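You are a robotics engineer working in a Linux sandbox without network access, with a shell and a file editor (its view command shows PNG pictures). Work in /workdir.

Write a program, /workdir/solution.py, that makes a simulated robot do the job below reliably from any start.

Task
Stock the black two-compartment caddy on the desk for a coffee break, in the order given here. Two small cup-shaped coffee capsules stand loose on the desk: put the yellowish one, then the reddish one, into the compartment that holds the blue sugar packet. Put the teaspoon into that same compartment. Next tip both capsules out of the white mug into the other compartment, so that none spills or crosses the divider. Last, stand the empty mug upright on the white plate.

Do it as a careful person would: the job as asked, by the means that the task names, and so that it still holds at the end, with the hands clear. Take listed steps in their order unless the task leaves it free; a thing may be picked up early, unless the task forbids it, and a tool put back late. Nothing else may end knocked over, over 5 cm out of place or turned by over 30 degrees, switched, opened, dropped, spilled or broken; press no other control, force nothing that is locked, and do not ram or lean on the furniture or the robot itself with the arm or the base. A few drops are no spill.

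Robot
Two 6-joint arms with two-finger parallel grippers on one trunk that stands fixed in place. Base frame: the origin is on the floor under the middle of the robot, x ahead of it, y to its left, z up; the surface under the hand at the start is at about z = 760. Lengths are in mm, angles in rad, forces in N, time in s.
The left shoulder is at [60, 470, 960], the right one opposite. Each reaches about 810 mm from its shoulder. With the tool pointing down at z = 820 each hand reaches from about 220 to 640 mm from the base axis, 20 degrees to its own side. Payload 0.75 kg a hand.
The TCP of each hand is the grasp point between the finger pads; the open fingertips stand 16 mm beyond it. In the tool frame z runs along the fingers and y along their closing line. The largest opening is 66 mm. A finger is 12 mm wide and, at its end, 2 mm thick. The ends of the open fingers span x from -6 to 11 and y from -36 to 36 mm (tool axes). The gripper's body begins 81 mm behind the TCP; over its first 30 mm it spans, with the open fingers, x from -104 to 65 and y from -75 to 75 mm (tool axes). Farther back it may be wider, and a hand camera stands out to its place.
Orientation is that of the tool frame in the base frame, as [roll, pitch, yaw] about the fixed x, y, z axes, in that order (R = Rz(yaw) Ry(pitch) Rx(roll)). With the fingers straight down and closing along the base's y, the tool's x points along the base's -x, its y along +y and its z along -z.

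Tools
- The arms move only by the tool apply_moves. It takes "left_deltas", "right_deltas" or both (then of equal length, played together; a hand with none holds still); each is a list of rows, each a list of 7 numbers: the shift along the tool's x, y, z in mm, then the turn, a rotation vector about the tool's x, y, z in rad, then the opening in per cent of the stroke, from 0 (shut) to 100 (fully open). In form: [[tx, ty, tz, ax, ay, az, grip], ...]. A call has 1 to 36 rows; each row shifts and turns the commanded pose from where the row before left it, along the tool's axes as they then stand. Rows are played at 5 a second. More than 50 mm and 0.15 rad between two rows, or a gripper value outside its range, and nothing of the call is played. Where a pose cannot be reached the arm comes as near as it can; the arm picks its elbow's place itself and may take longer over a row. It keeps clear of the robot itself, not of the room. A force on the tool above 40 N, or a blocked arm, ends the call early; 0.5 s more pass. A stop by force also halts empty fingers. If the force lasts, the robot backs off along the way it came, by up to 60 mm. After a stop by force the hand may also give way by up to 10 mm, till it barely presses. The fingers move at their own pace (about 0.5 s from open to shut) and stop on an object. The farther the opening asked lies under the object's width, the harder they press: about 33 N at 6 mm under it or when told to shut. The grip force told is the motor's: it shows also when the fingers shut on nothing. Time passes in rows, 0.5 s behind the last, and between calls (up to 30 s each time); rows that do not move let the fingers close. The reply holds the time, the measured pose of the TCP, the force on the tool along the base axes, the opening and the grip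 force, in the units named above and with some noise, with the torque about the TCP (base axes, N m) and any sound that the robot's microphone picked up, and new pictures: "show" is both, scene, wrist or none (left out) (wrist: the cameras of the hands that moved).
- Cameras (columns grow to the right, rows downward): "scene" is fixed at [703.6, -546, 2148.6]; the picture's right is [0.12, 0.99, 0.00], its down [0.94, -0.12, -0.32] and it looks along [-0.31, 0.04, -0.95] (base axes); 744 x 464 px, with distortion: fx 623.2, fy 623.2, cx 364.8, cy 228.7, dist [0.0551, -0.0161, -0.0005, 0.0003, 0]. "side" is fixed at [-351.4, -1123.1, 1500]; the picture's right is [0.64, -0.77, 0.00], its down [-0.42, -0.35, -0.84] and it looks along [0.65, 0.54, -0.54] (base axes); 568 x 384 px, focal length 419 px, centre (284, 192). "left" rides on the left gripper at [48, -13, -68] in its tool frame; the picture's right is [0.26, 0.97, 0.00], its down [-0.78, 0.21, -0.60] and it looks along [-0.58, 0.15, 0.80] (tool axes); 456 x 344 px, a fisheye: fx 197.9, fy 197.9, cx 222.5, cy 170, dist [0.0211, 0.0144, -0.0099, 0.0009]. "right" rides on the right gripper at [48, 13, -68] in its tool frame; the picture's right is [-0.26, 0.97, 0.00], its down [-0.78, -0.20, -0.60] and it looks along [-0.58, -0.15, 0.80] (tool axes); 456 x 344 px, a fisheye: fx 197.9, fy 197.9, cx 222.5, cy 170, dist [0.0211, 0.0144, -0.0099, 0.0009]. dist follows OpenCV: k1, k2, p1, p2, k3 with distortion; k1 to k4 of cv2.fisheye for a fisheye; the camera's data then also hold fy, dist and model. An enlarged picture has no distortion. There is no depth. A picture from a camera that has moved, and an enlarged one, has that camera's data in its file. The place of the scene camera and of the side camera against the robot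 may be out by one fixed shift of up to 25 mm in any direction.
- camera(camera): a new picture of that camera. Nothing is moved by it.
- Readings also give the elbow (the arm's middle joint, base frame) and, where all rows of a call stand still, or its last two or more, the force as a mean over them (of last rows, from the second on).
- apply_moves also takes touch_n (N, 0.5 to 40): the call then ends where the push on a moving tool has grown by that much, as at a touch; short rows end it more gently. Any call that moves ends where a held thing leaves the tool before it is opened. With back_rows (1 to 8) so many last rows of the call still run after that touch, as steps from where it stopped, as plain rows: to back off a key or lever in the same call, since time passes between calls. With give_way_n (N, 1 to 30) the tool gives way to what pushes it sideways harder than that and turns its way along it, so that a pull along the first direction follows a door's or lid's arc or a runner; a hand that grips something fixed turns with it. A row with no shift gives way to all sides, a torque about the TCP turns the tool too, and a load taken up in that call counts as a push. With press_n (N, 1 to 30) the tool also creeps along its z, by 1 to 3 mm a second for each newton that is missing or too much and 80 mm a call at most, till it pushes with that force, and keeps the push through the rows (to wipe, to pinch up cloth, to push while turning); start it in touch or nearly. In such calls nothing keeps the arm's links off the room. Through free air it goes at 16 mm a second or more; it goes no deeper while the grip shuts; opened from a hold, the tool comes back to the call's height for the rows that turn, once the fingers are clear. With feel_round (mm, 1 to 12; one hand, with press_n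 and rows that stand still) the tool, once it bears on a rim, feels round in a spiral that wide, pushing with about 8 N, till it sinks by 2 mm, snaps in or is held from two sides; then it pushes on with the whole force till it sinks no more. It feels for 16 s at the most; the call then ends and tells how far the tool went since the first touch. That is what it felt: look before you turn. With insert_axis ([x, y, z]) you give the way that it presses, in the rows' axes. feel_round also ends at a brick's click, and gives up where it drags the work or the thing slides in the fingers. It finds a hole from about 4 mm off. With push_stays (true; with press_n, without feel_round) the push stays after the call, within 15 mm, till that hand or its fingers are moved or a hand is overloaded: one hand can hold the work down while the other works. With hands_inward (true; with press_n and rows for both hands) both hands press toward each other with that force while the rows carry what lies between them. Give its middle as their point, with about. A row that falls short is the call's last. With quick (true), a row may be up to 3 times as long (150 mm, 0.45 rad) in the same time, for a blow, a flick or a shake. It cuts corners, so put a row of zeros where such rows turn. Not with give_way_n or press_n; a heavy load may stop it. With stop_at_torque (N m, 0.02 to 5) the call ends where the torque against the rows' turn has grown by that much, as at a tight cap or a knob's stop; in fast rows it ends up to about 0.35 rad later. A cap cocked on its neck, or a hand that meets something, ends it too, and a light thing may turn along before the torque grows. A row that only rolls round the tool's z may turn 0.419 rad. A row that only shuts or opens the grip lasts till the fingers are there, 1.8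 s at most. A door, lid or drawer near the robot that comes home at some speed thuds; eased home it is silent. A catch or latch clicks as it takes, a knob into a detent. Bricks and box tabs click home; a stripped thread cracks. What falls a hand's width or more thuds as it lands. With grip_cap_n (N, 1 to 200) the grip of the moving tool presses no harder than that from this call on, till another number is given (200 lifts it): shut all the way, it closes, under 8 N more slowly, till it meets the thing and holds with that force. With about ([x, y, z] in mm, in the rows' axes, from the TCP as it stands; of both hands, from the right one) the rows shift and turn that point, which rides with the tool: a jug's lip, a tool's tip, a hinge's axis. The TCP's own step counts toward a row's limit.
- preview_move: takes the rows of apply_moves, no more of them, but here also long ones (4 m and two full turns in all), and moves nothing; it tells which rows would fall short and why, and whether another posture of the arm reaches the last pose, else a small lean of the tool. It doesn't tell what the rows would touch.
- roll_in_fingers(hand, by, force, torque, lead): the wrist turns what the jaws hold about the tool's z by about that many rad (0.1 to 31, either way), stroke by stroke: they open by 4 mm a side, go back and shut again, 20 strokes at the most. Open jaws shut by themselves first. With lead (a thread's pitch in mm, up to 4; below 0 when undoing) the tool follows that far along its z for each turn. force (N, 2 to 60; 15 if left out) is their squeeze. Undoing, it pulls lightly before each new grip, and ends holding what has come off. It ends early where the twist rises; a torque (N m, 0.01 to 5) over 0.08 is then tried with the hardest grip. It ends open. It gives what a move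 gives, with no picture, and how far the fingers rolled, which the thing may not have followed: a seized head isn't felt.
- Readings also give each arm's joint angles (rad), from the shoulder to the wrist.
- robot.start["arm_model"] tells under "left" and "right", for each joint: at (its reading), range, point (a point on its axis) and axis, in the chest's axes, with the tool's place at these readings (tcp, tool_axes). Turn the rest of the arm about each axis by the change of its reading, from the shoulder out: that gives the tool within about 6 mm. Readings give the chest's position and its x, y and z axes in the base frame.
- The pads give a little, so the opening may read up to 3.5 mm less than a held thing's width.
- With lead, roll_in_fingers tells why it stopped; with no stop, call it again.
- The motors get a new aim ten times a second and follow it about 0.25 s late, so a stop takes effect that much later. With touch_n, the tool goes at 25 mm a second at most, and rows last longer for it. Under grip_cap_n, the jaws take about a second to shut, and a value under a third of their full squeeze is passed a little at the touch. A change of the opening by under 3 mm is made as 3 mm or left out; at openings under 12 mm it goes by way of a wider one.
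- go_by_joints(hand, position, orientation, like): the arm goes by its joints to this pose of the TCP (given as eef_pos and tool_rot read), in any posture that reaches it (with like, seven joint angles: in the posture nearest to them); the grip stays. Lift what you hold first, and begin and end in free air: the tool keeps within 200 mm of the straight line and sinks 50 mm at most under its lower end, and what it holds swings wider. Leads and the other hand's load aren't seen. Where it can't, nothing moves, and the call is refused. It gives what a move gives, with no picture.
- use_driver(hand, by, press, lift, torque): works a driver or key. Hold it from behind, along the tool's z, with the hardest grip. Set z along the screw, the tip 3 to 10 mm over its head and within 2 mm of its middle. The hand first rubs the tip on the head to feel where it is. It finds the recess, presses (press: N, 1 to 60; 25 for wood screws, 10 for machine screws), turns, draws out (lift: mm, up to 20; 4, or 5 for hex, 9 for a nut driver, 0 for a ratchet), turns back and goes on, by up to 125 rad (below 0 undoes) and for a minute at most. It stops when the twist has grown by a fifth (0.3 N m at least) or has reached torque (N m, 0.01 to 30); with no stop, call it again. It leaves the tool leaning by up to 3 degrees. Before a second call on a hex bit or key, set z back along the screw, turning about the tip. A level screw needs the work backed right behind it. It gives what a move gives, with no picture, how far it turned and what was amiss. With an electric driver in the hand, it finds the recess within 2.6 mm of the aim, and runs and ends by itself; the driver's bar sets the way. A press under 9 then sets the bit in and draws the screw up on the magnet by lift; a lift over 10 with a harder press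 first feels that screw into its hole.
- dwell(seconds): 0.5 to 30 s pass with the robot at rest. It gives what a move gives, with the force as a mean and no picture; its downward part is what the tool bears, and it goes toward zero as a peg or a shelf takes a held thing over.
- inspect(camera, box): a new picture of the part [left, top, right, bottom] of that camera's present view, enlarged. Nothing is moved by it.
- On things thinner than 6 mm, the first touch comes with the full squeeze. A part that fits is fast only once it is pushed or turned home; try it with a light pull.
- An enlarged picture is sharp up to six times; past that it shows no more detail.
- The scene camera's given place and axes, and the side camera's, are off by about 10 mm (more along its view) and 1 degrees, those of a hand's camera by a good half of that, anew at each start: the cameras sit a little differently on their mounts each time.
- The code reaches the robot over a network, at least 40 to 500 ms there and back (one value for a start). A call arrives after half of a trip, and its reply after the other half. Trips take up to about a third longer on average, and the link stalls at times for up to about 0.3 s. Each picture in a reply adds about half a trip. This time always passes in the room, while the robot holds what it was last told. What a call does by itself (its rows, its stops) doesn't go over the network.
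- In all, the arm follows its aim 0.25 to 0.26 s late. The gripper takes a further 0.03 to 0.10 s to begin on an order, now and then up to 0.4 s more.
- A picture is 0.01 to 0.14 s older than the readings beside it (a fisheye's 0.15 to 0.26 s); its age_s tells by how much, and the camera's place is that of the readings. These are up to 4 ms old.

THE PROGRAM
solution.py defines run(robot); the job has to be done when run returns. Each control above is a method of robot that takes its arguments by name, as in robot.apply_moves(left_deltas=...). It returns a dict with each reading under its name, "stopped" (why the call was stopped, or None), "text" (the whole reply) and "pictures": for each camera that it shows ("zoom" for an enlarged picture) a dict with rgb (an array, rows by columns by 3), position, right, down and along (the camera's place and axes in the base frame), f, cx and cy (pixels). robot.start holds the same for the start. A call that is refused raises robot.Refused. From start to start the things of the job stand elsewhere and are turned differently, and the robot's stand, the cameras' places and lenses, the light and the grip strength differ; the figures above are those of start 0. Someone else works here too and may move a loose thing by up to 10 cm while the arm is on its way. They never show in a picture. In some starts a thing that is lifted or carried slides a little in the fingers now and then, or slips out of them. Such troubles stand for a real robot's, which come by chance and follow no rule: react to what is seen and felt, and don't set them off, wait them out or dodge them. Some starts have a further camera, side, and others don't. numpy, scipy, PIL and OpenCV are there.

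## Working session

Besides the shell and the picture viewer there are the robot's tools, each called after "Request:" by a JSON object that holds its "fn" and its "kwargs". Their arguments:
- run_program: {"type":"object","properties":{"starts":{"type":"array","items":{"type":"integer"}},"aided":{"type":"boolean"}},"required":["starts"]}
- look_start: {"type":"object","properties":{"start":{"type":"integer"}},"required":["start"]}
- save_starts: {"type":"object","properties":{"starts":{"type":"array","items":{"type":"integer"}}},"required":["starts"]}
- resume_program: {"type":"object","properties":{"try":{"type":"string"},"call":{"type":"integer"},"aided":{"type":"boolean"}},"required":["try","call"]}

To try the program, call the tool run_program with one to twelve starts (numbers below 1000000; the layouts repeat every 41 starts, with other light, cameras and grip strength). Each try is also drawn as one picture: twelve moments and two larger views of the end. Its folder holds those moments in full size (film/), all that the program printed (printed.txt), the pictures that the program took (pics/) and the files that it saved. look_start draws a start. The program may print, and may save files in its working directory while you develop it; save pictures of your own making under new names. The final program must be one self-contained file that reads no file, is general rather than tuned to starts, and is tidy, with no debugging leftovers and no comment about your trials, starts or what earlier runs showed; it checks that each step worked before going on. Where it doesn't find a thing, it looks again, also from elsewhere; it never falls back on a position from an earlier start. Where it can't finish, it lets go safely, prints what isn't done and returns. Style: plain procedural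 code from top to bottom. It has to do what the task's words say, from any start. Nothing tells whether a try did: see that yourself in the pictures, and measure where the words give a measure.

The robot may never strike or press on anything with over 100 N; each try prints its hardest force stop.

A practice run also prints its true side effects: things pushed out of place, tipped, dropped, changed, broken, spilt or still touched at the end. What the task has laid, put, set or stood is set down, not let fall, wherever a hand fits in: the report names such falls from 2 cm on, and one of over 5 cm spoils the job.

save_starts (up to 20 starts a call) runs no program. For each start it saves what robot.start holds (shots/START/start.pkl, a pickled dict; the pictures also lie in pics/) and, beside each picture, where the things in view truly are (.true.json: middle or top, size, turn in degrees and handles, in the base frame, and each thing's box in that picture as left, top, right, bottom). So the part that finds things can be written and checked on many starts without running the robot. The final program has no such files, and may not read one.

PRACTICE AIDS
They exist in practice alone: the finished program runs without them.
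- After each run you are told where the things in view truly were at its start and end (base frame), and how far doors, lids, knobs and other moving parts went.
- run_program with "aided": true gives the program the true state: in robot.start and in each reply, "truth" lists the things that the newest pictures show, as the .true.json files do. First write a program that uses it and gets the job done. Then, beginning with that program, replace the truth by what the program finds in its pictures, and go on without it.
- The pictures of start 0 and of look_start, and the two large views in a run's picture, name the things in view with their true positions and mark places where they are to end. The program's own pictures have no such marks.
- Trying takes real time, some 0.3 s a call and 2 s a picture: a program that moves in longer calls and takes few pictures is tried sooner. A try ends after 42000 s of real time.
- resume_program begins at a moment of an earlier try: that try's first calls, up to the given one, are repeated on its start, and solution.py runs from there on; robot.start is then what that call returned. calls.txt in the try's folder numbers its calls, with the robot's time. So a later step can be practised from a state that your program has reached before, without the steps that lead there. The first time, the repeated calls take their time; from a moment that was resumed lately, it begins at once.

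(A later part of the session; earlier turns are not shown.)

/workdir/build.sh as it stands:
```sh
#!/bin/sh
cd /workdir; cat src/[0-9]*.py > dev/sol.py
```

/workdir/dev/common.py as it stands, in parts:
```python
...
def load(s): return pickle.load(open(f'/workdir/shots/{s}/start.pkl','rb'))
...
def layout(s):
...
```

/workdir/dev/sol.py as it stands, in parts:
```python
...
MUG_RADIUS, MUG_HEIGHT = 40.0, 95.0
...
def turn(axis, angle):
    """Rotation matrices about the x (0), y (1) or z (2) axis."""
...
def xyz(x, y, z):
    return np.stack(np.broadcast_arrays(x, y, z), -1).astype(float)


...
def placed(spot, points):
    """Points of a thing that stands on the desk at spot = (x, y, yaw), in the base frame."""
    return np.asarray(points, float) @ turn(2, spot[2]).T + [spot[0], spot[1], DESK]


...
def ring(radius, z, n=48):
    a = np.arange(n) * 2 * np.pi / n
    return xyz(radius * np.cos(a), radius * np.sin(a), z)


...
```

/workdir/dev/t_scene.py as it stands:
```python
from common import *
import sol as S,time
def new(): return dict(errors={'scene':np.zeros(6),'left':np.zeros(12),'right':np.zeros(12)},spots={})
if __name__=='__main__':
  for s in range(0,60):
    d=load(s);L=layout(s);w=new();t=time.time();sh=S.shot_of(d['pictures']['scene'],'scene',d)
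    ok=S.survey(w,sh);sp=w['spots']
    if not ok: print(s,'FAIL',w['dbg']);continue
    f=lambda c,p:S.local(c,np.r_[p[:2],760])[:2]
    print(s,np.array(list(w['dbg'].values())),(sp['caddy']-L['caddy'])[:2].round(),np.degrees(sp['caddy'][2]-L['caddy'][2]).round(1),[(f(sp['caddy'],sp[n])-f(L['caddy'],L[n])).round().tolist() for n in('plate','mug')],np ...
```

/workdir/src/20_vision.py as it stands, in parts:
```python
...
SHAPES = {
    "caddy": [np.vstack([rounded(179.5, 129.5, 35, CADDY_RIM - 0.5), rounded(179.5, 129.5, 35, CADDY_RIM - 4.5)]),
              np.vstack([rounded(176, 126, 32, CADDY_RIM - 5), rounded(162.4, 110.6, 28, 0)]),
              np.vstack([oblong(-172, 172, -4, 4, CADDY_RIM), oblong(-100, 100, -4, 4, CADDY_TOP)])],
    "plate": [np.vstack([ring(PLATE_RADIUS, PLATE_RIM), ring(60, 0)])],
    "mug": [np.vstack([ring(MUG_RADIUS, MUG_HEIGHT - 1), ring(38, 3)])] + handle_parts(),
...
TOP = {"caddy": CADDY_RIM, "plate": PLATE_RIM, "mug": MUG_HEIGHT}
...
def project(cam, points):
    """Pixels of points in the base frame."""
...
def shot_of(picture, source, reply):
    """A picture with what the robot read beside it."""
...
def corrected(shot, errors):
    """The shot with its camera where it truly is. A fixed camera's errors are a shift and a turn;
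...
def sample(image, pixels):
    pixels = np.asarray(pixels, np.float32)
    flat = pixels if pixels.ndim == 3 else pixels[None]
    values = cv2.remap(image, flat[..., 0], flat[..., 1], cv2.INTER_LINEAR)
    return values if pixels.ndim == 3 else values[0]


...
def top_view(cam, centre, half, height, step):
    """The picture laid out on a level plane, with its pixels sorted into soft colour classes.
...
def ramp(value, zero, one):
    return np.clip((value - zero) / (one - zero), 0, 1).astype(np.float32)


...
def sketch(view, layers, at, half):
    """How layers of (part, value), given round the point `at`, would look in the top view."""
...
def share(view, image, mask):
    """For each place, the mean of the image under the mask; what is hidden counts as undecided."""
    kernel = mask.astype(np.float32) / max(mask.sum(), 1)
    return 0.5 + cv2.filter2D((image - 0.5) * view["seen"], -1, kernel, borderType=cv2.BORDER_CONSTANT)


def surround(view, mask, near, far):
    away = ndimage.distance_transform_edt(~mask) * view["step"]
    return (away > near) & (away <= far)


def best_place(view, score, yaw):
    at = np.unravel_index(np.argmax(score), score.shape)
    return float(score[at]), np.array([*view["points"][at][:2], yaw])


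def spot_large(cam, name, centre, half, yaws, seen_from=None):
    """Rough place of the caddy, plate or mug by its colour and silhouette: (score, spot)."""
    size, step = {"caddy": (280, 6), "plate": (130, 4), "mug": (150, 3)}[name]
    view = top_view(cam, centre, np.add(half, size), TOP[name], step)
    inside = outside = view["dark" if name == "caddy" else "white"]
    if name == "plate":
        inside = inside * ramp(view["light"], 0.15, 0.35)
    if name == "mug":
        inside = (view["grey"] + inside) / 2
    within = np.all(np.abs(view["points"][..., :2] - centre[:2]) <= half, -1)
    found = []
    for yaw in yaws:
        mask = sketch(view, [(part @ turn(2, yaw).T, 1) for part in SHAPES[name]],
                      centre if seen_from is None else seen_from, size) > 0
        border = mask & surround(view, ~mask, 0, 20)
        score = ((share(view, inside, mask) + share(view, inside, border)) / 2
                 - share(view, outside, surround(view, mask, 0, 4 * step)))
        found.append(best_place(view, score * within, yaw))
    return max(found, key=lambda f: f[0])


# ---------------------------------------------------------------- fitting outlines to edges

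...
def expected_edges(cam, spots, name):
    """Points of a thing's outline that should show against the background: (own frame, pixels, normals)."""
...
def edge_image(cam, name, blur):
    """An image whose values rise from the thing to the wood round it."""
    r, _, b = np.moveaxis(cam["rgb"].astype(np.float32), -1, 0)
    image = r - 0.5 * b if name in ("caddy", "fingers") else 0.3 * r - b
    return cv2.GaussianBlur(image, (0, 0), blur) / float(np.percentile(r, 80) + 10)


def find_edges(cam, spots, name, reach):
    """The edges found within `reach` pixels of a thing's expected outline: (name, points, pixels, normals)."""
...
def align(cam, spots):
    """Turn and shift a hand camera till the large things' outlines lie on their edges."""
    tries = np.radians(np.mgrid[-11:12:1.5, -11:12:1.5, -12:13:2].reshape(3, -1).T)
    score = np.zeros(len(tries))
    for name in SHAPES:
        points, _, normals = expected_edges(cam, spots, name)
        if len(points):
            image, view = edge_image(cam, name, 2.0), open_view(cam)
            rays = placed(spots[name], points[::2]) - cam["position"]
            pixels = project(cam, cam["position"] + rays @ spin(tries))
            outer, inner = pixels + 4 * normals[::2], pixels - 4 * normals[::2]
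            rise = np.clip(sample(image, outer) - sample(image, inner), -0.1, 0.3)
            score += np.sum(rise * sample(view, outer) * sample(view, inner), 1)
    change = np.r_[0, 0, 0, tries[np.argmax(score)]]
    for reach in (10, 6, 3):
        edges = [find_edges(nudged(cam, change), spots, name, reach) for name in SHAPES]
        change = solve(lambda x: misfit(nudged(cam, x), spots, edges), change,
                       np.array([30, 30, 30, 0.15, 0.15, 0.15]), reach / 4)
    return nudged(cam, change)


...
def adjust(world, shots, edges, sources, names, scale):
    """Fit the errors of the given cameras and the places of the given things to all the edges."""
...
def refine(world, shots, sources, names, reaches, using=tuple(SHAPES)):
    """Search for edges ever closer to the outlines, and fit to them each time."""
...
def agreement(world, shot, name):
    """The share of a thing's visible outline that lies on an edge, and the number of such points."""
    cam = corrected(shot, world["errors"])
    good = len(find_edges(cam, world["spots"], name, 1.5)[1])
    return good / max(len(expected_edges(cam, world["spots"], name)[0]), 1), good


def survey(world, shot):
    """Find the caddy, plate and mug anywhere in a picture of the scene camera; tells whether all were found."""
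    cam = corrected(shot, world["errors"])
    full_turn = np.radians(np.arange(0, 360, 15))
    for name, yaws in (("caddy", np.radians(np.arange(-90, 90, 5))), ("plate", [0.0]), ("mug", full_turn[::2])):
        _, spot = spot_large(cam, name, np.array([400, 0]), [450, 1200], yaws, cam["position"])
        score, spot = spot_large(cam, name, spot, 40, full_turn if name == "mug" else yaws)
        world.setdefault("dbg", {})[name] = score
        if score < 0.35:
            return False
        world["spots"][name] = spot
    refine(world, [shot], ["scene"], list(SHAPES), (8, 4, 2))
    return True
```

```bash
cd /workdir; python3 - <<'E'
s=open('src/20_vision.py').read()
a=s.index('def spot_large'); b=s.index('# ---------------------------------------------------------------- fitting outlines')
s=s[:a]+'''def near(view, centre, half):
    return np.all(np.abs(view["points"][..., :2] - centre[:2]) <= half, -1)


def spot_large(cam, name, centre, half, yaws, seen_from):
    """Rough place of the caddy or the plate by its colour and silhouette: (score, spot)."""
    size, step = (280, 6) if name == "caddy" else (130, 4)
    view = top_view(cam, centre, np.add(half, size), TOP[name], step)
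    image = view["dark"] if name == "caddy" else view["white"] * ramp(view["light"], 0.1, 0.3)
    found = []
    for yaw in yaws:
        mask = sketch(view, [(part @ turn(2, yaw).T, 1) for part in SHAPES[name]], seen_from, size) > 0
        score = ((share(view, image, mask) + share(view, image, surround(view, ~mask, 0, 20))) / 2
                 - share(view, image, surround(view, mask, 0, 4 * step)))
        found.append(best_place(view, score * near(view, centre, half), yaw))
    return max(found, key=lambda f: f[0])


def spot_mug(cam, centre, half):
    """Rough place of the mug by the bright ring of its rim: (score, spot); the yaw is its handle's."""
    view = top_view(cam, centre, np.add(half, 50), MUG_HEIGHT, 2)
    pale = np.log(view["rgb"][..., 2] + 20)
    score = 0
    for direction in ring(0.5, 0, 16)[:, :2]:
        inner, rim, outer = (tuple(-np.round(r * direction).astype(int)) for r in (26, 37.5, 46))
        bright = np.roll(pale, rim, (0, 1))
        stands_out = (0.7 * ramp(bright - np.roll(pale, outer, (0, 1)), 0, 0.3)
                      + 0.3 * ramp(bright - np.roll(pale, inner, (0, 1)), 0, 0.2))
        score = score + stands_out * np.roll(view["white"] * view["seen"], rim, (0, 1)) / 16
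    score, spot = best_place(view, cv2.GaussianBlur(score, (0, 0), 0.7) * near(view, centre, half), 0)
    yaws = np.radians(np.arange(0, 360, 3))
    a = np.linspace(-0.8, 1.3, 12)
    image, rise = edge_image(cam, "mug", 0.7), 0
    for side, weight in ((-14, 1), (-4, -1), (4, -1), (14, 1)):
        arc = xyz(42 + 29.5 * np.cos(a), side, 52 + 30 * np.sin(a))
        rise = rise + weight * sample(image, project(cam, placed(spot, arc @ turn(2, -yaws))))
    spot[2] = yaws[np.argmax(np.clip(rise, -0.2, 0.5).sum(1) + 0.2 * rise.sum(1))]
    return score, spot


def spot_thing(cam, name, centre, half):
    """Rough place of the caddy, the plate or the mug within `half` of `centre`: (score, spot)."""
    if name == "mug":
        return spot_mug(cam, centre, half)
    yaws = np.radians(np.arange(-90, 90, 4)) if name == "caddy" else [0.0]
    _, spot = spot_large(cam, name, centre, half, yaws, centre if np.max(half) < 300 else cam["position"])
    return spot_large(cam, name, spot, 40, yaws, spot)


'''+s[b:]
a=s.index('    full_turn = np.radians'); b=s.index('        world.setdefault("dbg"')
s=s[:a]+'''    for name in SHAPES:
        score, spot = spot_thing(cam, name, np.array([400, 0]), [450, 1200])
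'''+s[b:]
open('src/20_vision.py','w').write(s)
E
./build.sh; cd dev; python3 t_scene.py > /tmp/o.txt; awk '{print}' /tmp/o.txt | cut -d']' -f1,3- | head -60 | cut -c1-100 | awk 'NR%3==1 || /FAIL/ || /[0-9][0-9]\.0/'
cat > t_cal.py <<'E'
from common import *
import sol as S,time
from t_scene import new
def draw(w,sh,reach=2,k=2):
    c=S.corrected(sh,w['errors']);im=cv2.resize((255*(sh['rgb'][:,:,::-1]/255.)**.7).astype(np.uint8),None,fx=k,fy=k,interpolation=cv2.INTER_CUBIC)
    for n in list(S.SHAPES)+(['fingers'] if 'tool' in c else []):
        for u in S.expected_edges(c,w['spots'],n)[1]: cv2.circle(im,tuple(int(a) for a in (u+.5)*k),1,(0,0,255),-1)
        for u in S.find_edges(c,w['spots'],n,reach)[2]: cv2.circle(im,tuple(int(a) for a in (u+.5)*k),0,(0,255,0),-1)
    return im
def cal(w,sc,shots):
    edges=[[S.find_edges(S.corrected(sc,w['errors']),w['spots'],n,2) for n in S.SHAPES]]
    for sh in shots:
        c=S.align(S.corrected(sh,w['errors']),w['spots']);edges.append([S.find_edges(c,w['spots'],n,3) for n in S.SHAPES])
    S.adjust(w,[sc]+shots,edges,['scene','right'],list(S.SHAPES),5)
    S.refine(w,[sc]+shots,['scene','right'],list(S.SHAPES),(6,3,2))
if __name__=='__main__':
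  for s in (0,15,21):
    log=pickle.load(open(f'/workdir/runs/005_start{s}/log.pkl','rb'));L=layout(s);w=new()
    sc=S.shot_of(log[0]['pictures']['scene'],'scene',log[0]);S.survey(w,sc)
    al=[S.shot_of(r['pictures']['right'],'right',r) for r in log]
    t=time.time();cal(w,sc,[al[i] for i in (2,4,7,11,18,28,30)]);print(time.time()-t)
    for k in range(2):
        e=w['errors']['right'];print(s,np.degrees(e[:6]),e[6:9],np.degrees(e[9:]),[(w['spots'][n][:2]-L[n][:2]).round(1) for n in S.SHAPES],np.degrees(w['spots']['caddy'][2]-L['caddy'][2]).round(1))
        print(np.array([[S.agreement(w,sh,n)[0] for sh in al] for n in ['caddy']]).round(1))
        if k==0: S.refine(w,[sc]+al,['scene','right'],list(S.SHAPES),(3,2))
    pickle.dump((w,sc,al),open(f'/tmp/cal{s}.pkl','wb'))
  cv2.imwrite('../pics/m1.png',np.vstack([np.hstack([draw(w,al[i],k=1.7) for i in ii]) for ii in ((4,13),(18,31))]))
E
python3 t_cal.py
```

```text
0 [0.86 0.9  0.75] -1.1 [[8.0, 1.0], [5.0, -3.0]] 0.0 [0.84 1.   0.74] 2.0
3 [0.78 0.71 0.88] -0.3 [[1.0, 0.0], [-1.0, -2.0]] 3.0 [0.98 1.   0.97] 1.8
6 [0.86 0.94 0.93] -0.7 [[1.0, 2.0], [2.0, -0.0]] -0.0 [0.86 1.   0.88] 1.8
9 [0.82 0.84 0.95] -0.0 [[1.0, 0.0], [1.0, -2.0]] -0.0 [0.89 0.89 0.99] 1.9
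12 [0.92 0.88 0.91] -0.2 [[-1.0, 2.0], [-0.0, 0.0]] 1.0 [1. 1. 1.] 1.8
15 [0.87 0.97 0.89] 0.0 [[0.0, -0.0], [-0.0, -1.0]] 9.0 [0.79 1.   0.79] 1.9
18 [0.82 0.86 0.93] 0.2 [[-1.0, 1.0], [-1.0, -1.0]] 2.0 [0.9  1.   0.98] 1.8
21 [0.93 0.88 0.77] -0.7 [[1.0, 0.0], [1.0, -1.0]] 2.0 [0.85 1.   0.85] 1.9
24 [0.9  0.92 0.89] -0.3 [[1.0, 0.0], [1.0, -2.0]] -0.0 [0.89 1.   0.87] 1.9
27 [0.73 0.96 0.93] 0.8 [[-2.0, -0.0], [-3.0, -1.0]] 2.0 [0.98 1.   0.99] 1.8
30 [0.86 0.94 0.87] 0.1 [[-1.0, 1.0], [-1.0, -0.0]] 1.0 [0.86 1.   0.87] 1.9
33 [0.74 0.93 0.95] -0.1 [[-1.0, 3.0], [-2.0, 2.0]] -1.0 [0.87 1.   0.83] 1.8
36 [0.85 0.94 0.87] 0.1 [[3.0, 6.0], [2.0, 1.0]] 0.0 [0.89 1.   0.84] 1.8
39 [0.9  0.92 0.91] 1.0 [[0.0, 3.0], [1.0, -1.0]] 4.0 [1.   1.   0.96] 1.8
42 [0.89 0.91 0.89] -0.7 [[1.0, -0.0], [-1.0, -2.0]] -1.0 [0.82 1.   0.87] 1.9
45 [0.87 0.92 0.92] -0.3 [[3.0, 1.0], [2.0, -1.0]] -0.0 [0.94 1.   0.91] 1.8
48 [0.86 0.93 0.83] 0.3 [[2.0, 1.0], [-0.0, -2.0]] 7.0 [0.85 1.   0.8 ] 1.9
51 [0.76 0.97 0.95] 0.3 [[-1.0, 1.0], [-2.0, -1.0]] 5.0 [0.91 1.   0.93] 1.9
54 [0.86 0.96 0.89] -0.3 [[-1.0, 1.0], [-1.0, -1.0]] 4.0 [0.9  1.   0.91] 1.9
57 [0.85 0.94 0.94] 0.0 [[3.0, 2.0], [3.0, -2.0]] 1.0 [1.   1.   0.99] 1.8
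3.2683398723602295
0 [-0.01  0.05  0.12 -0.32  0.48  3.48] [2.96 5.05 4.83] [0.18 0.15 0.02] [array([-3.3, -0.3]), array([-4.4, -0.2]), array([-4.2, -0.6])] 0.2
[[0.7 0.6 0.6 0.9 0.9 0.5 0.5 0.9 0.5 1.  0.4 0.8 0.9 0.6 0.8 0.6 1.  1.  1.  1.  1.  0.9 1.  1.  1.  1.  0.9 0.9 1.  0.9 0.7 0.3 0.3 0.  0.2 0.5 0.9 1. ]]
0 [-0.02  0.15  0.08 -0.27  0.48  3.46] [3.05 5.41 4.79] [0.22 0.13 0.02] [array([-3.1, -0. ]), array([-4. ,  0.1]), array([-3.6, -0.2])] 0.2
[[0.7 0.6 0.6 0.9 0.9 0.5 0.5 0.8 0.5 1.  0.4 0.8 0.9 0.6 0.8 0.6 1.  1.  1.  1.  1.  0.9 1.  1.  1.  1.  0.9 0.9 1.  0.9 0.6 0.3 0.3 0.  0.2 0.4 0.9 1. ]]
3.528778076171875
15 [ 0.37  0.44 -0.45 -6.02 -0.29  2.34] [ 4.69  3.28 -2.  ] [-0.1  -0.64  0.03] [array([ -1.1, -14.3]), array([ -8.5, -15. ]), array([ -8., -11.])] -1.5
[[0.8 0.5 0.6 1.  1.  0.6 0.4 0.  0.6 0.4 0.6 1.  1.  1.  1.  0.9 0.  1.  1.  0.8 0.9 0.9 0.9 0.6 0.9 0.8 0.9 1.  0.7 1.  0.5 0.1 0.5 0.  0.2 0.  0.7 0.8]]
15 [ 0.34  0.07  0.11 -5.94 -0.45  2.16] [ 4.29  3.43 -2.11] [-0.08 -0.58  0.02] [array([ -4.1, -12.7]), array([ -9.8, -12.9]), array([-9.1, -9.5])] -1.4
[[0.7 0.5 0.6 1.  1.  0.7 0.4 0.  0.6 0.4 0.6 1.  1.  1.  1.  0.9 0.  1.  1.  0.9 0.9 0.9 0.9 0.6 0.9 0.8 0.9 0.9 0.7 1.  0.4 0.  0.5 0.  0.3 0.  0.7 1. ]]
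3.0776872634887695
21 [-0.27  0.77 -0.66  4.61 -0.11 -0.64] [-9.07 -4.34 13.25] [-0.21 -0.59  0.  ] [array([ 5.2, 10.9]), array([10.3, 11.1]), array([8.7, 7.5])] 0.9
[[0.8 0.5 0.6 0.9 1.  0.6 0.1 0.  0.5 0.1 0.4 0.8 0.9 0.9 1.  0.7 0.  1.  1.  1.  1.  0.9 1.  1.  1.  1.  0.8 1.  0.7 1.  0.7 0.2 0.3 0.  0.  0.  0.8 0.7]]
21 [-0.29  0.9  -0.59  4.6  -0.01 -0.77] [-9.31 -4.57 12.13] [-0.22 -0.52 -0.02] [array([ 2.5, 11.1]), array([ 9.2, 11.8]), array([7.6, 8. ])] 1.0
[[0.8 0.6 0.6 0.9 1.  0.6 0.1 0.1 0.5 0.2 0.4 0.8 0.9 0.9 1.  0.7 0.  1.  1.  1.  1.  0.9 1.  1.  0.9 1.  0.8 1.  0.7 1.  0.7 0.3 0.3 0.  0.  0.1 0.8 1. ]]
```

View /workdir/pics/m1.png

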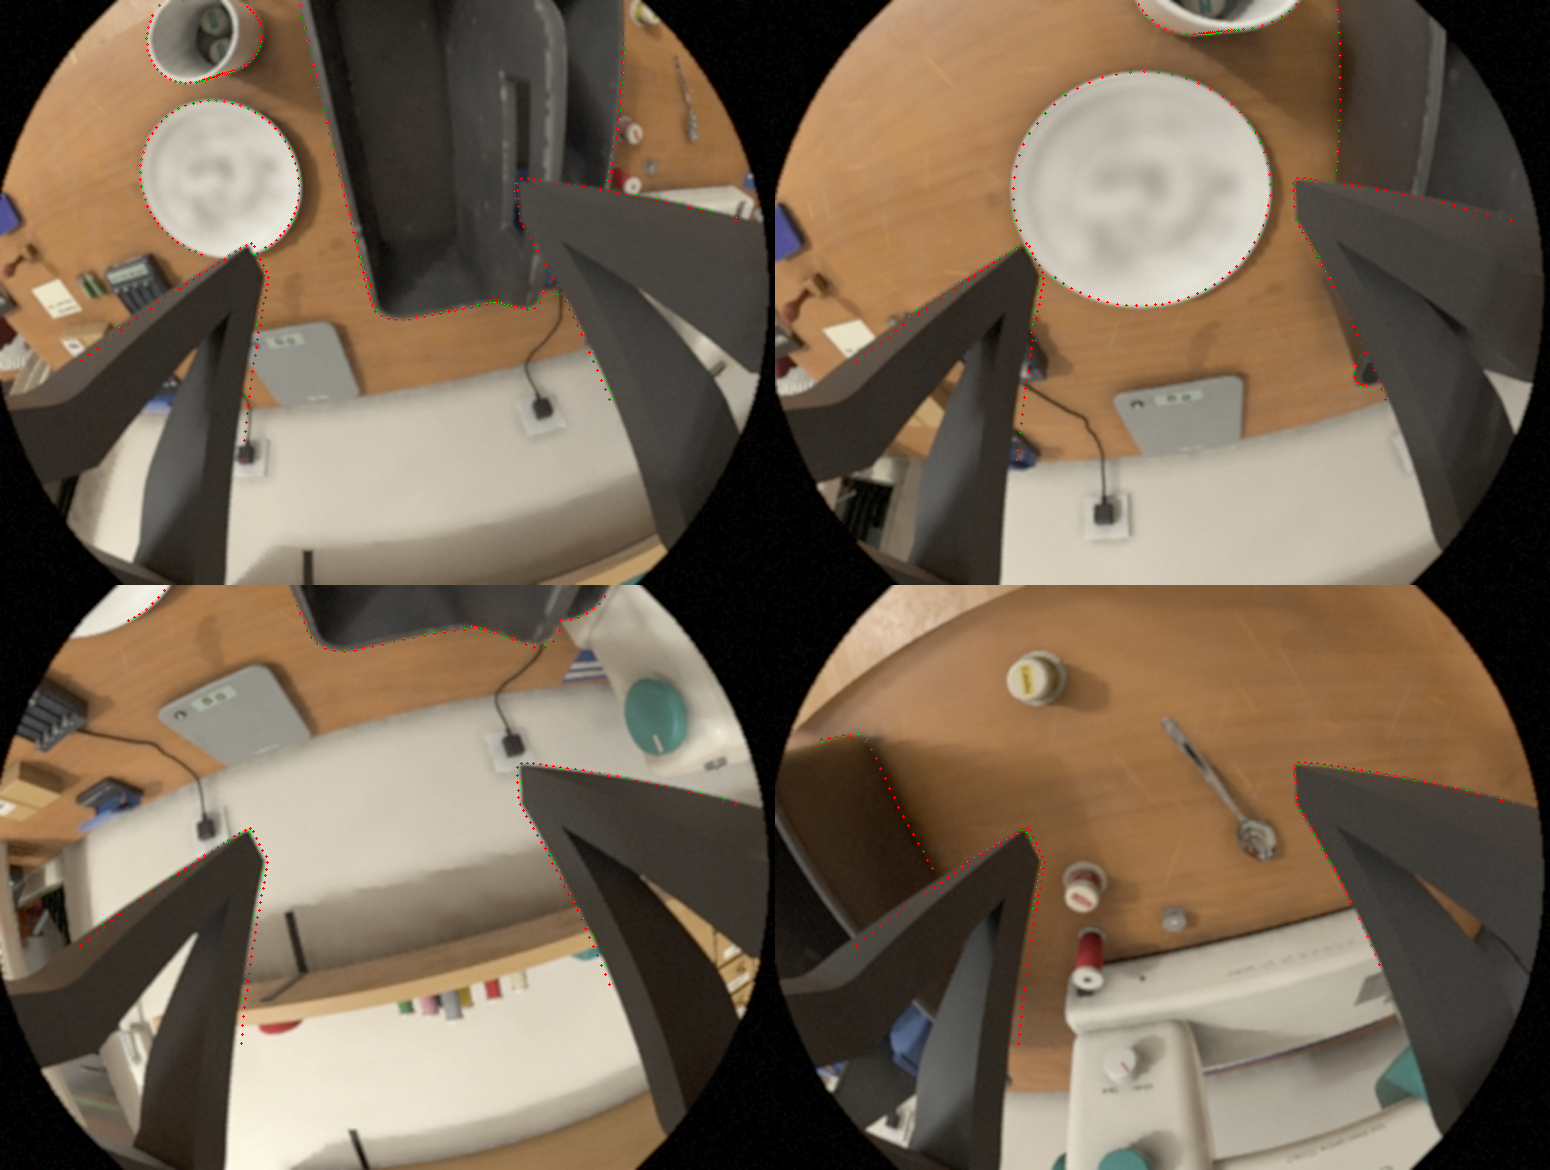

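```bash
cd /workdir && cat build.sh && ls -R src dev | head -50 && cat src/10_base.py
```

```text
#!/bin/sh
cd /workdir; cat src/[0-9]*.py > dev/sol.py
dev:
common.py
fitm.py
grid.py
kin.py
meas.py
meas2.py
mont.py
p2.py
p3.py
p4.py
p5.py
pnp.py
sfm.py
sol.py
summ.py
t_cal.py
t_scene.py
tile.py

src:
10_base.py
20_vision.py
"""Stock the caddy: two capsules and the teaspoon beside the sugar, the mug's capsules
into the other compartment, the mug onto the plate. Lengths in mm, angles in rad."""
import cv2
import numpy as np
from scipy import ndimage
from scipy.optimize import least_squares
from scipy.spatial.transform import Rotation

DESK = 760.0
UP = np.array([0.0, 0.0, 1.0])
SHOULDER = {"left": np.array([60.0, 470, 960]), "right": np.array([60.0, -470, 960])}
MIRROR = {"left": -1, "right": 1}
JOINT_LOW = np.array([-3.054, -1.815, 0.035, -3.054, -1.832, -3.054])
JOINT_HIGH = np.array([3.054, 1.221, 3.106, 3.054, 2.199, 3.054])
UPPER_ARM = np.array([59.55, 0, 300])
FOREARM, WRIST_TO_TCP, STROKE = 300.0, 200.0, 66.0
FINGERTIP = np.array([3.0, 0, 16])          # the point between the fingertips, tool frame

# The things' sizes; heights count from the desk.
CADDY_RIM, CADDY_TOP, CADDY_FLOOR = 117.0, 210.0, 4.0
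MUG_RADIUS, MUG_HEIGHT = 40.0, 95.0
PLATE_RADIUS, PLATE_RIM, PLATE_WELL = 99.5, 19.0, 9.0


# ---------------------------------------------------------------- geometry

def turn(axis, angle):
    """Rotation matrices about the x (0), y (1) or z (2) axis."""
    angle = np.asarray(angle, float)
    i, j = (axis + 1) % 3, (axis + 2) % 3
    m = np.zeros(angle.shape + (3, 3))
    m[..., axis, axis] = 1
    m[..., i, i] = m[..., j, j] = np.cos(angle)
    m[..., j, i] = np.sin(angle)
    m[..., i, j] = -np.sin(angle)
    return m


def spin(vector):
    """Rotation matrices of rotation vectors."""
    vector = np.asarray(vector, float)
    return Rotation.from_rotvec(vector.reshape(-1, 3)).as_matrix().reshape(vector.shape + (3,))


def xyz(x, y, z):
    return np.stack(np.broadcast_arrays(x, y, z), -1).astype(float)


def wrap(angle):
    return (angle + np.pi) % (2 * np.pi) - np.pi


def placed(spot, points):
    """Points of a thing that stands on the desk at spot = (x, y, yaw), in the base frame."""
    return np.asarray(points, float) @ turn(2, spot[2]).T + [spot[0], spot[1], DESK]


def local(spot, points):
    return (points - np.array([spot[0], spot[1], DESK])) @ turn(2, spot[2])


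def ring(radius, z, n=48):
    a = np.arange(n) * 2 * np.pi / n
    return xyz(radius * np.cos(a), radius * np.sin(a), z)


def rounded(half_x, half_y, radius, z):
    a = (np.arange(4)[:, None] + np.linspace(0.001, 0.999, 7)).ravel() * np.pi / 2
    c, s = np.cos(a), np.sin(a)
    return xyz(np.sign(c) * (half_x - radius) + radius * c, np.sign(s) * (half_y - radius) + radius * s, z)


def oblong(x0, x1, y0, y1, z):
    return xyz([x0, x1, x1, x0], [y0, y0, y1, y1], z)


def along(corners, step):
    """Evenly spaced points round a closed polygon."""
    corners = np.vstack([corners, corners[:1]])
    length = np.r_[0, np.cumsum(np.linalg.norm(np.diff(corners, axis=0), axis=1))]
    at = np.arange(0, length[-1], step)
    return np.stack([np.interp(at, length, c) for c in corners.T], -1)


def forward(hand, q):
    """TCP, tool axes and elbow for joint angles q."""
    q = np.asarray(q, float)
    axes = turn(2, q[..., 0]) @ turn(1, q[..., 1])
    elbow = SHOULDER[hand] + axes @ UPPER_ARM
    axes = axes @ turn(1, q[..., 2])
    wrist = elbow + FOREARM * axes[..., 2]
    axes = axes @ turn(2, q[..., 3]) @ turn(1, q[..., 4]) @ turn(2, q[..., 5])
    return wrist + WRIST_TO_TCP * axes[..., 2], axes, elbow


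def inverse(hand, tcp, axes):
    """Joint angles (elbow up, wrist bent forward) for a tool pose, and the reach to spare."""
    wrist = tcp - WRIST_TO_TCP * axes[..., 2] - SHOULDER[hand]
    upper, crank = np.linalg.norm(UPPER_ARM), np.arctan2(UPPER_ARM[0], UPPER_ARM[2])
    far = np.linalg.norm(wrist, axis=-1)
    bend = np.arccos(np.clip((far ** 2 - upper ** 2 - FOREARM ** 2) / (2 * upper * FOREARM), -1, 1))
    rise = np.arctan2(FOREARM * np.sin(bend), upper + FOREARM * np.cos(bend))
    q0 = np.arctan2(wrist[..., 1], wrist[..., 0])
    q1 = np.arccos(wrist[..., 2] / far) - rise - crank
    q2 = bend + crank
    m = np.swapaxes(turn(2, q0) @ turn(1, q1 + q2), -1, -2) @ axes
    q3 = np.arctan2(m[..., 1, 2], m[..., 0, 2])
    q4 = np.arccos(np.clip(m[..., 2, 2], -1, 1))
    q5 = np.arctan2(m[..., 2, 1], -m[..., 2, 0])
    return np.stack([q0, q1, q2, q3, q4, q5], -1), upper + FOREARM - far


def read_joints(reply, hand):
    s = MIRROR[hand]
    return np.array(reply[hand + "_joint angles"])[[0, 1, 3, 4, 5, 6]] * [s, 1, 1, s, 1, s]
```

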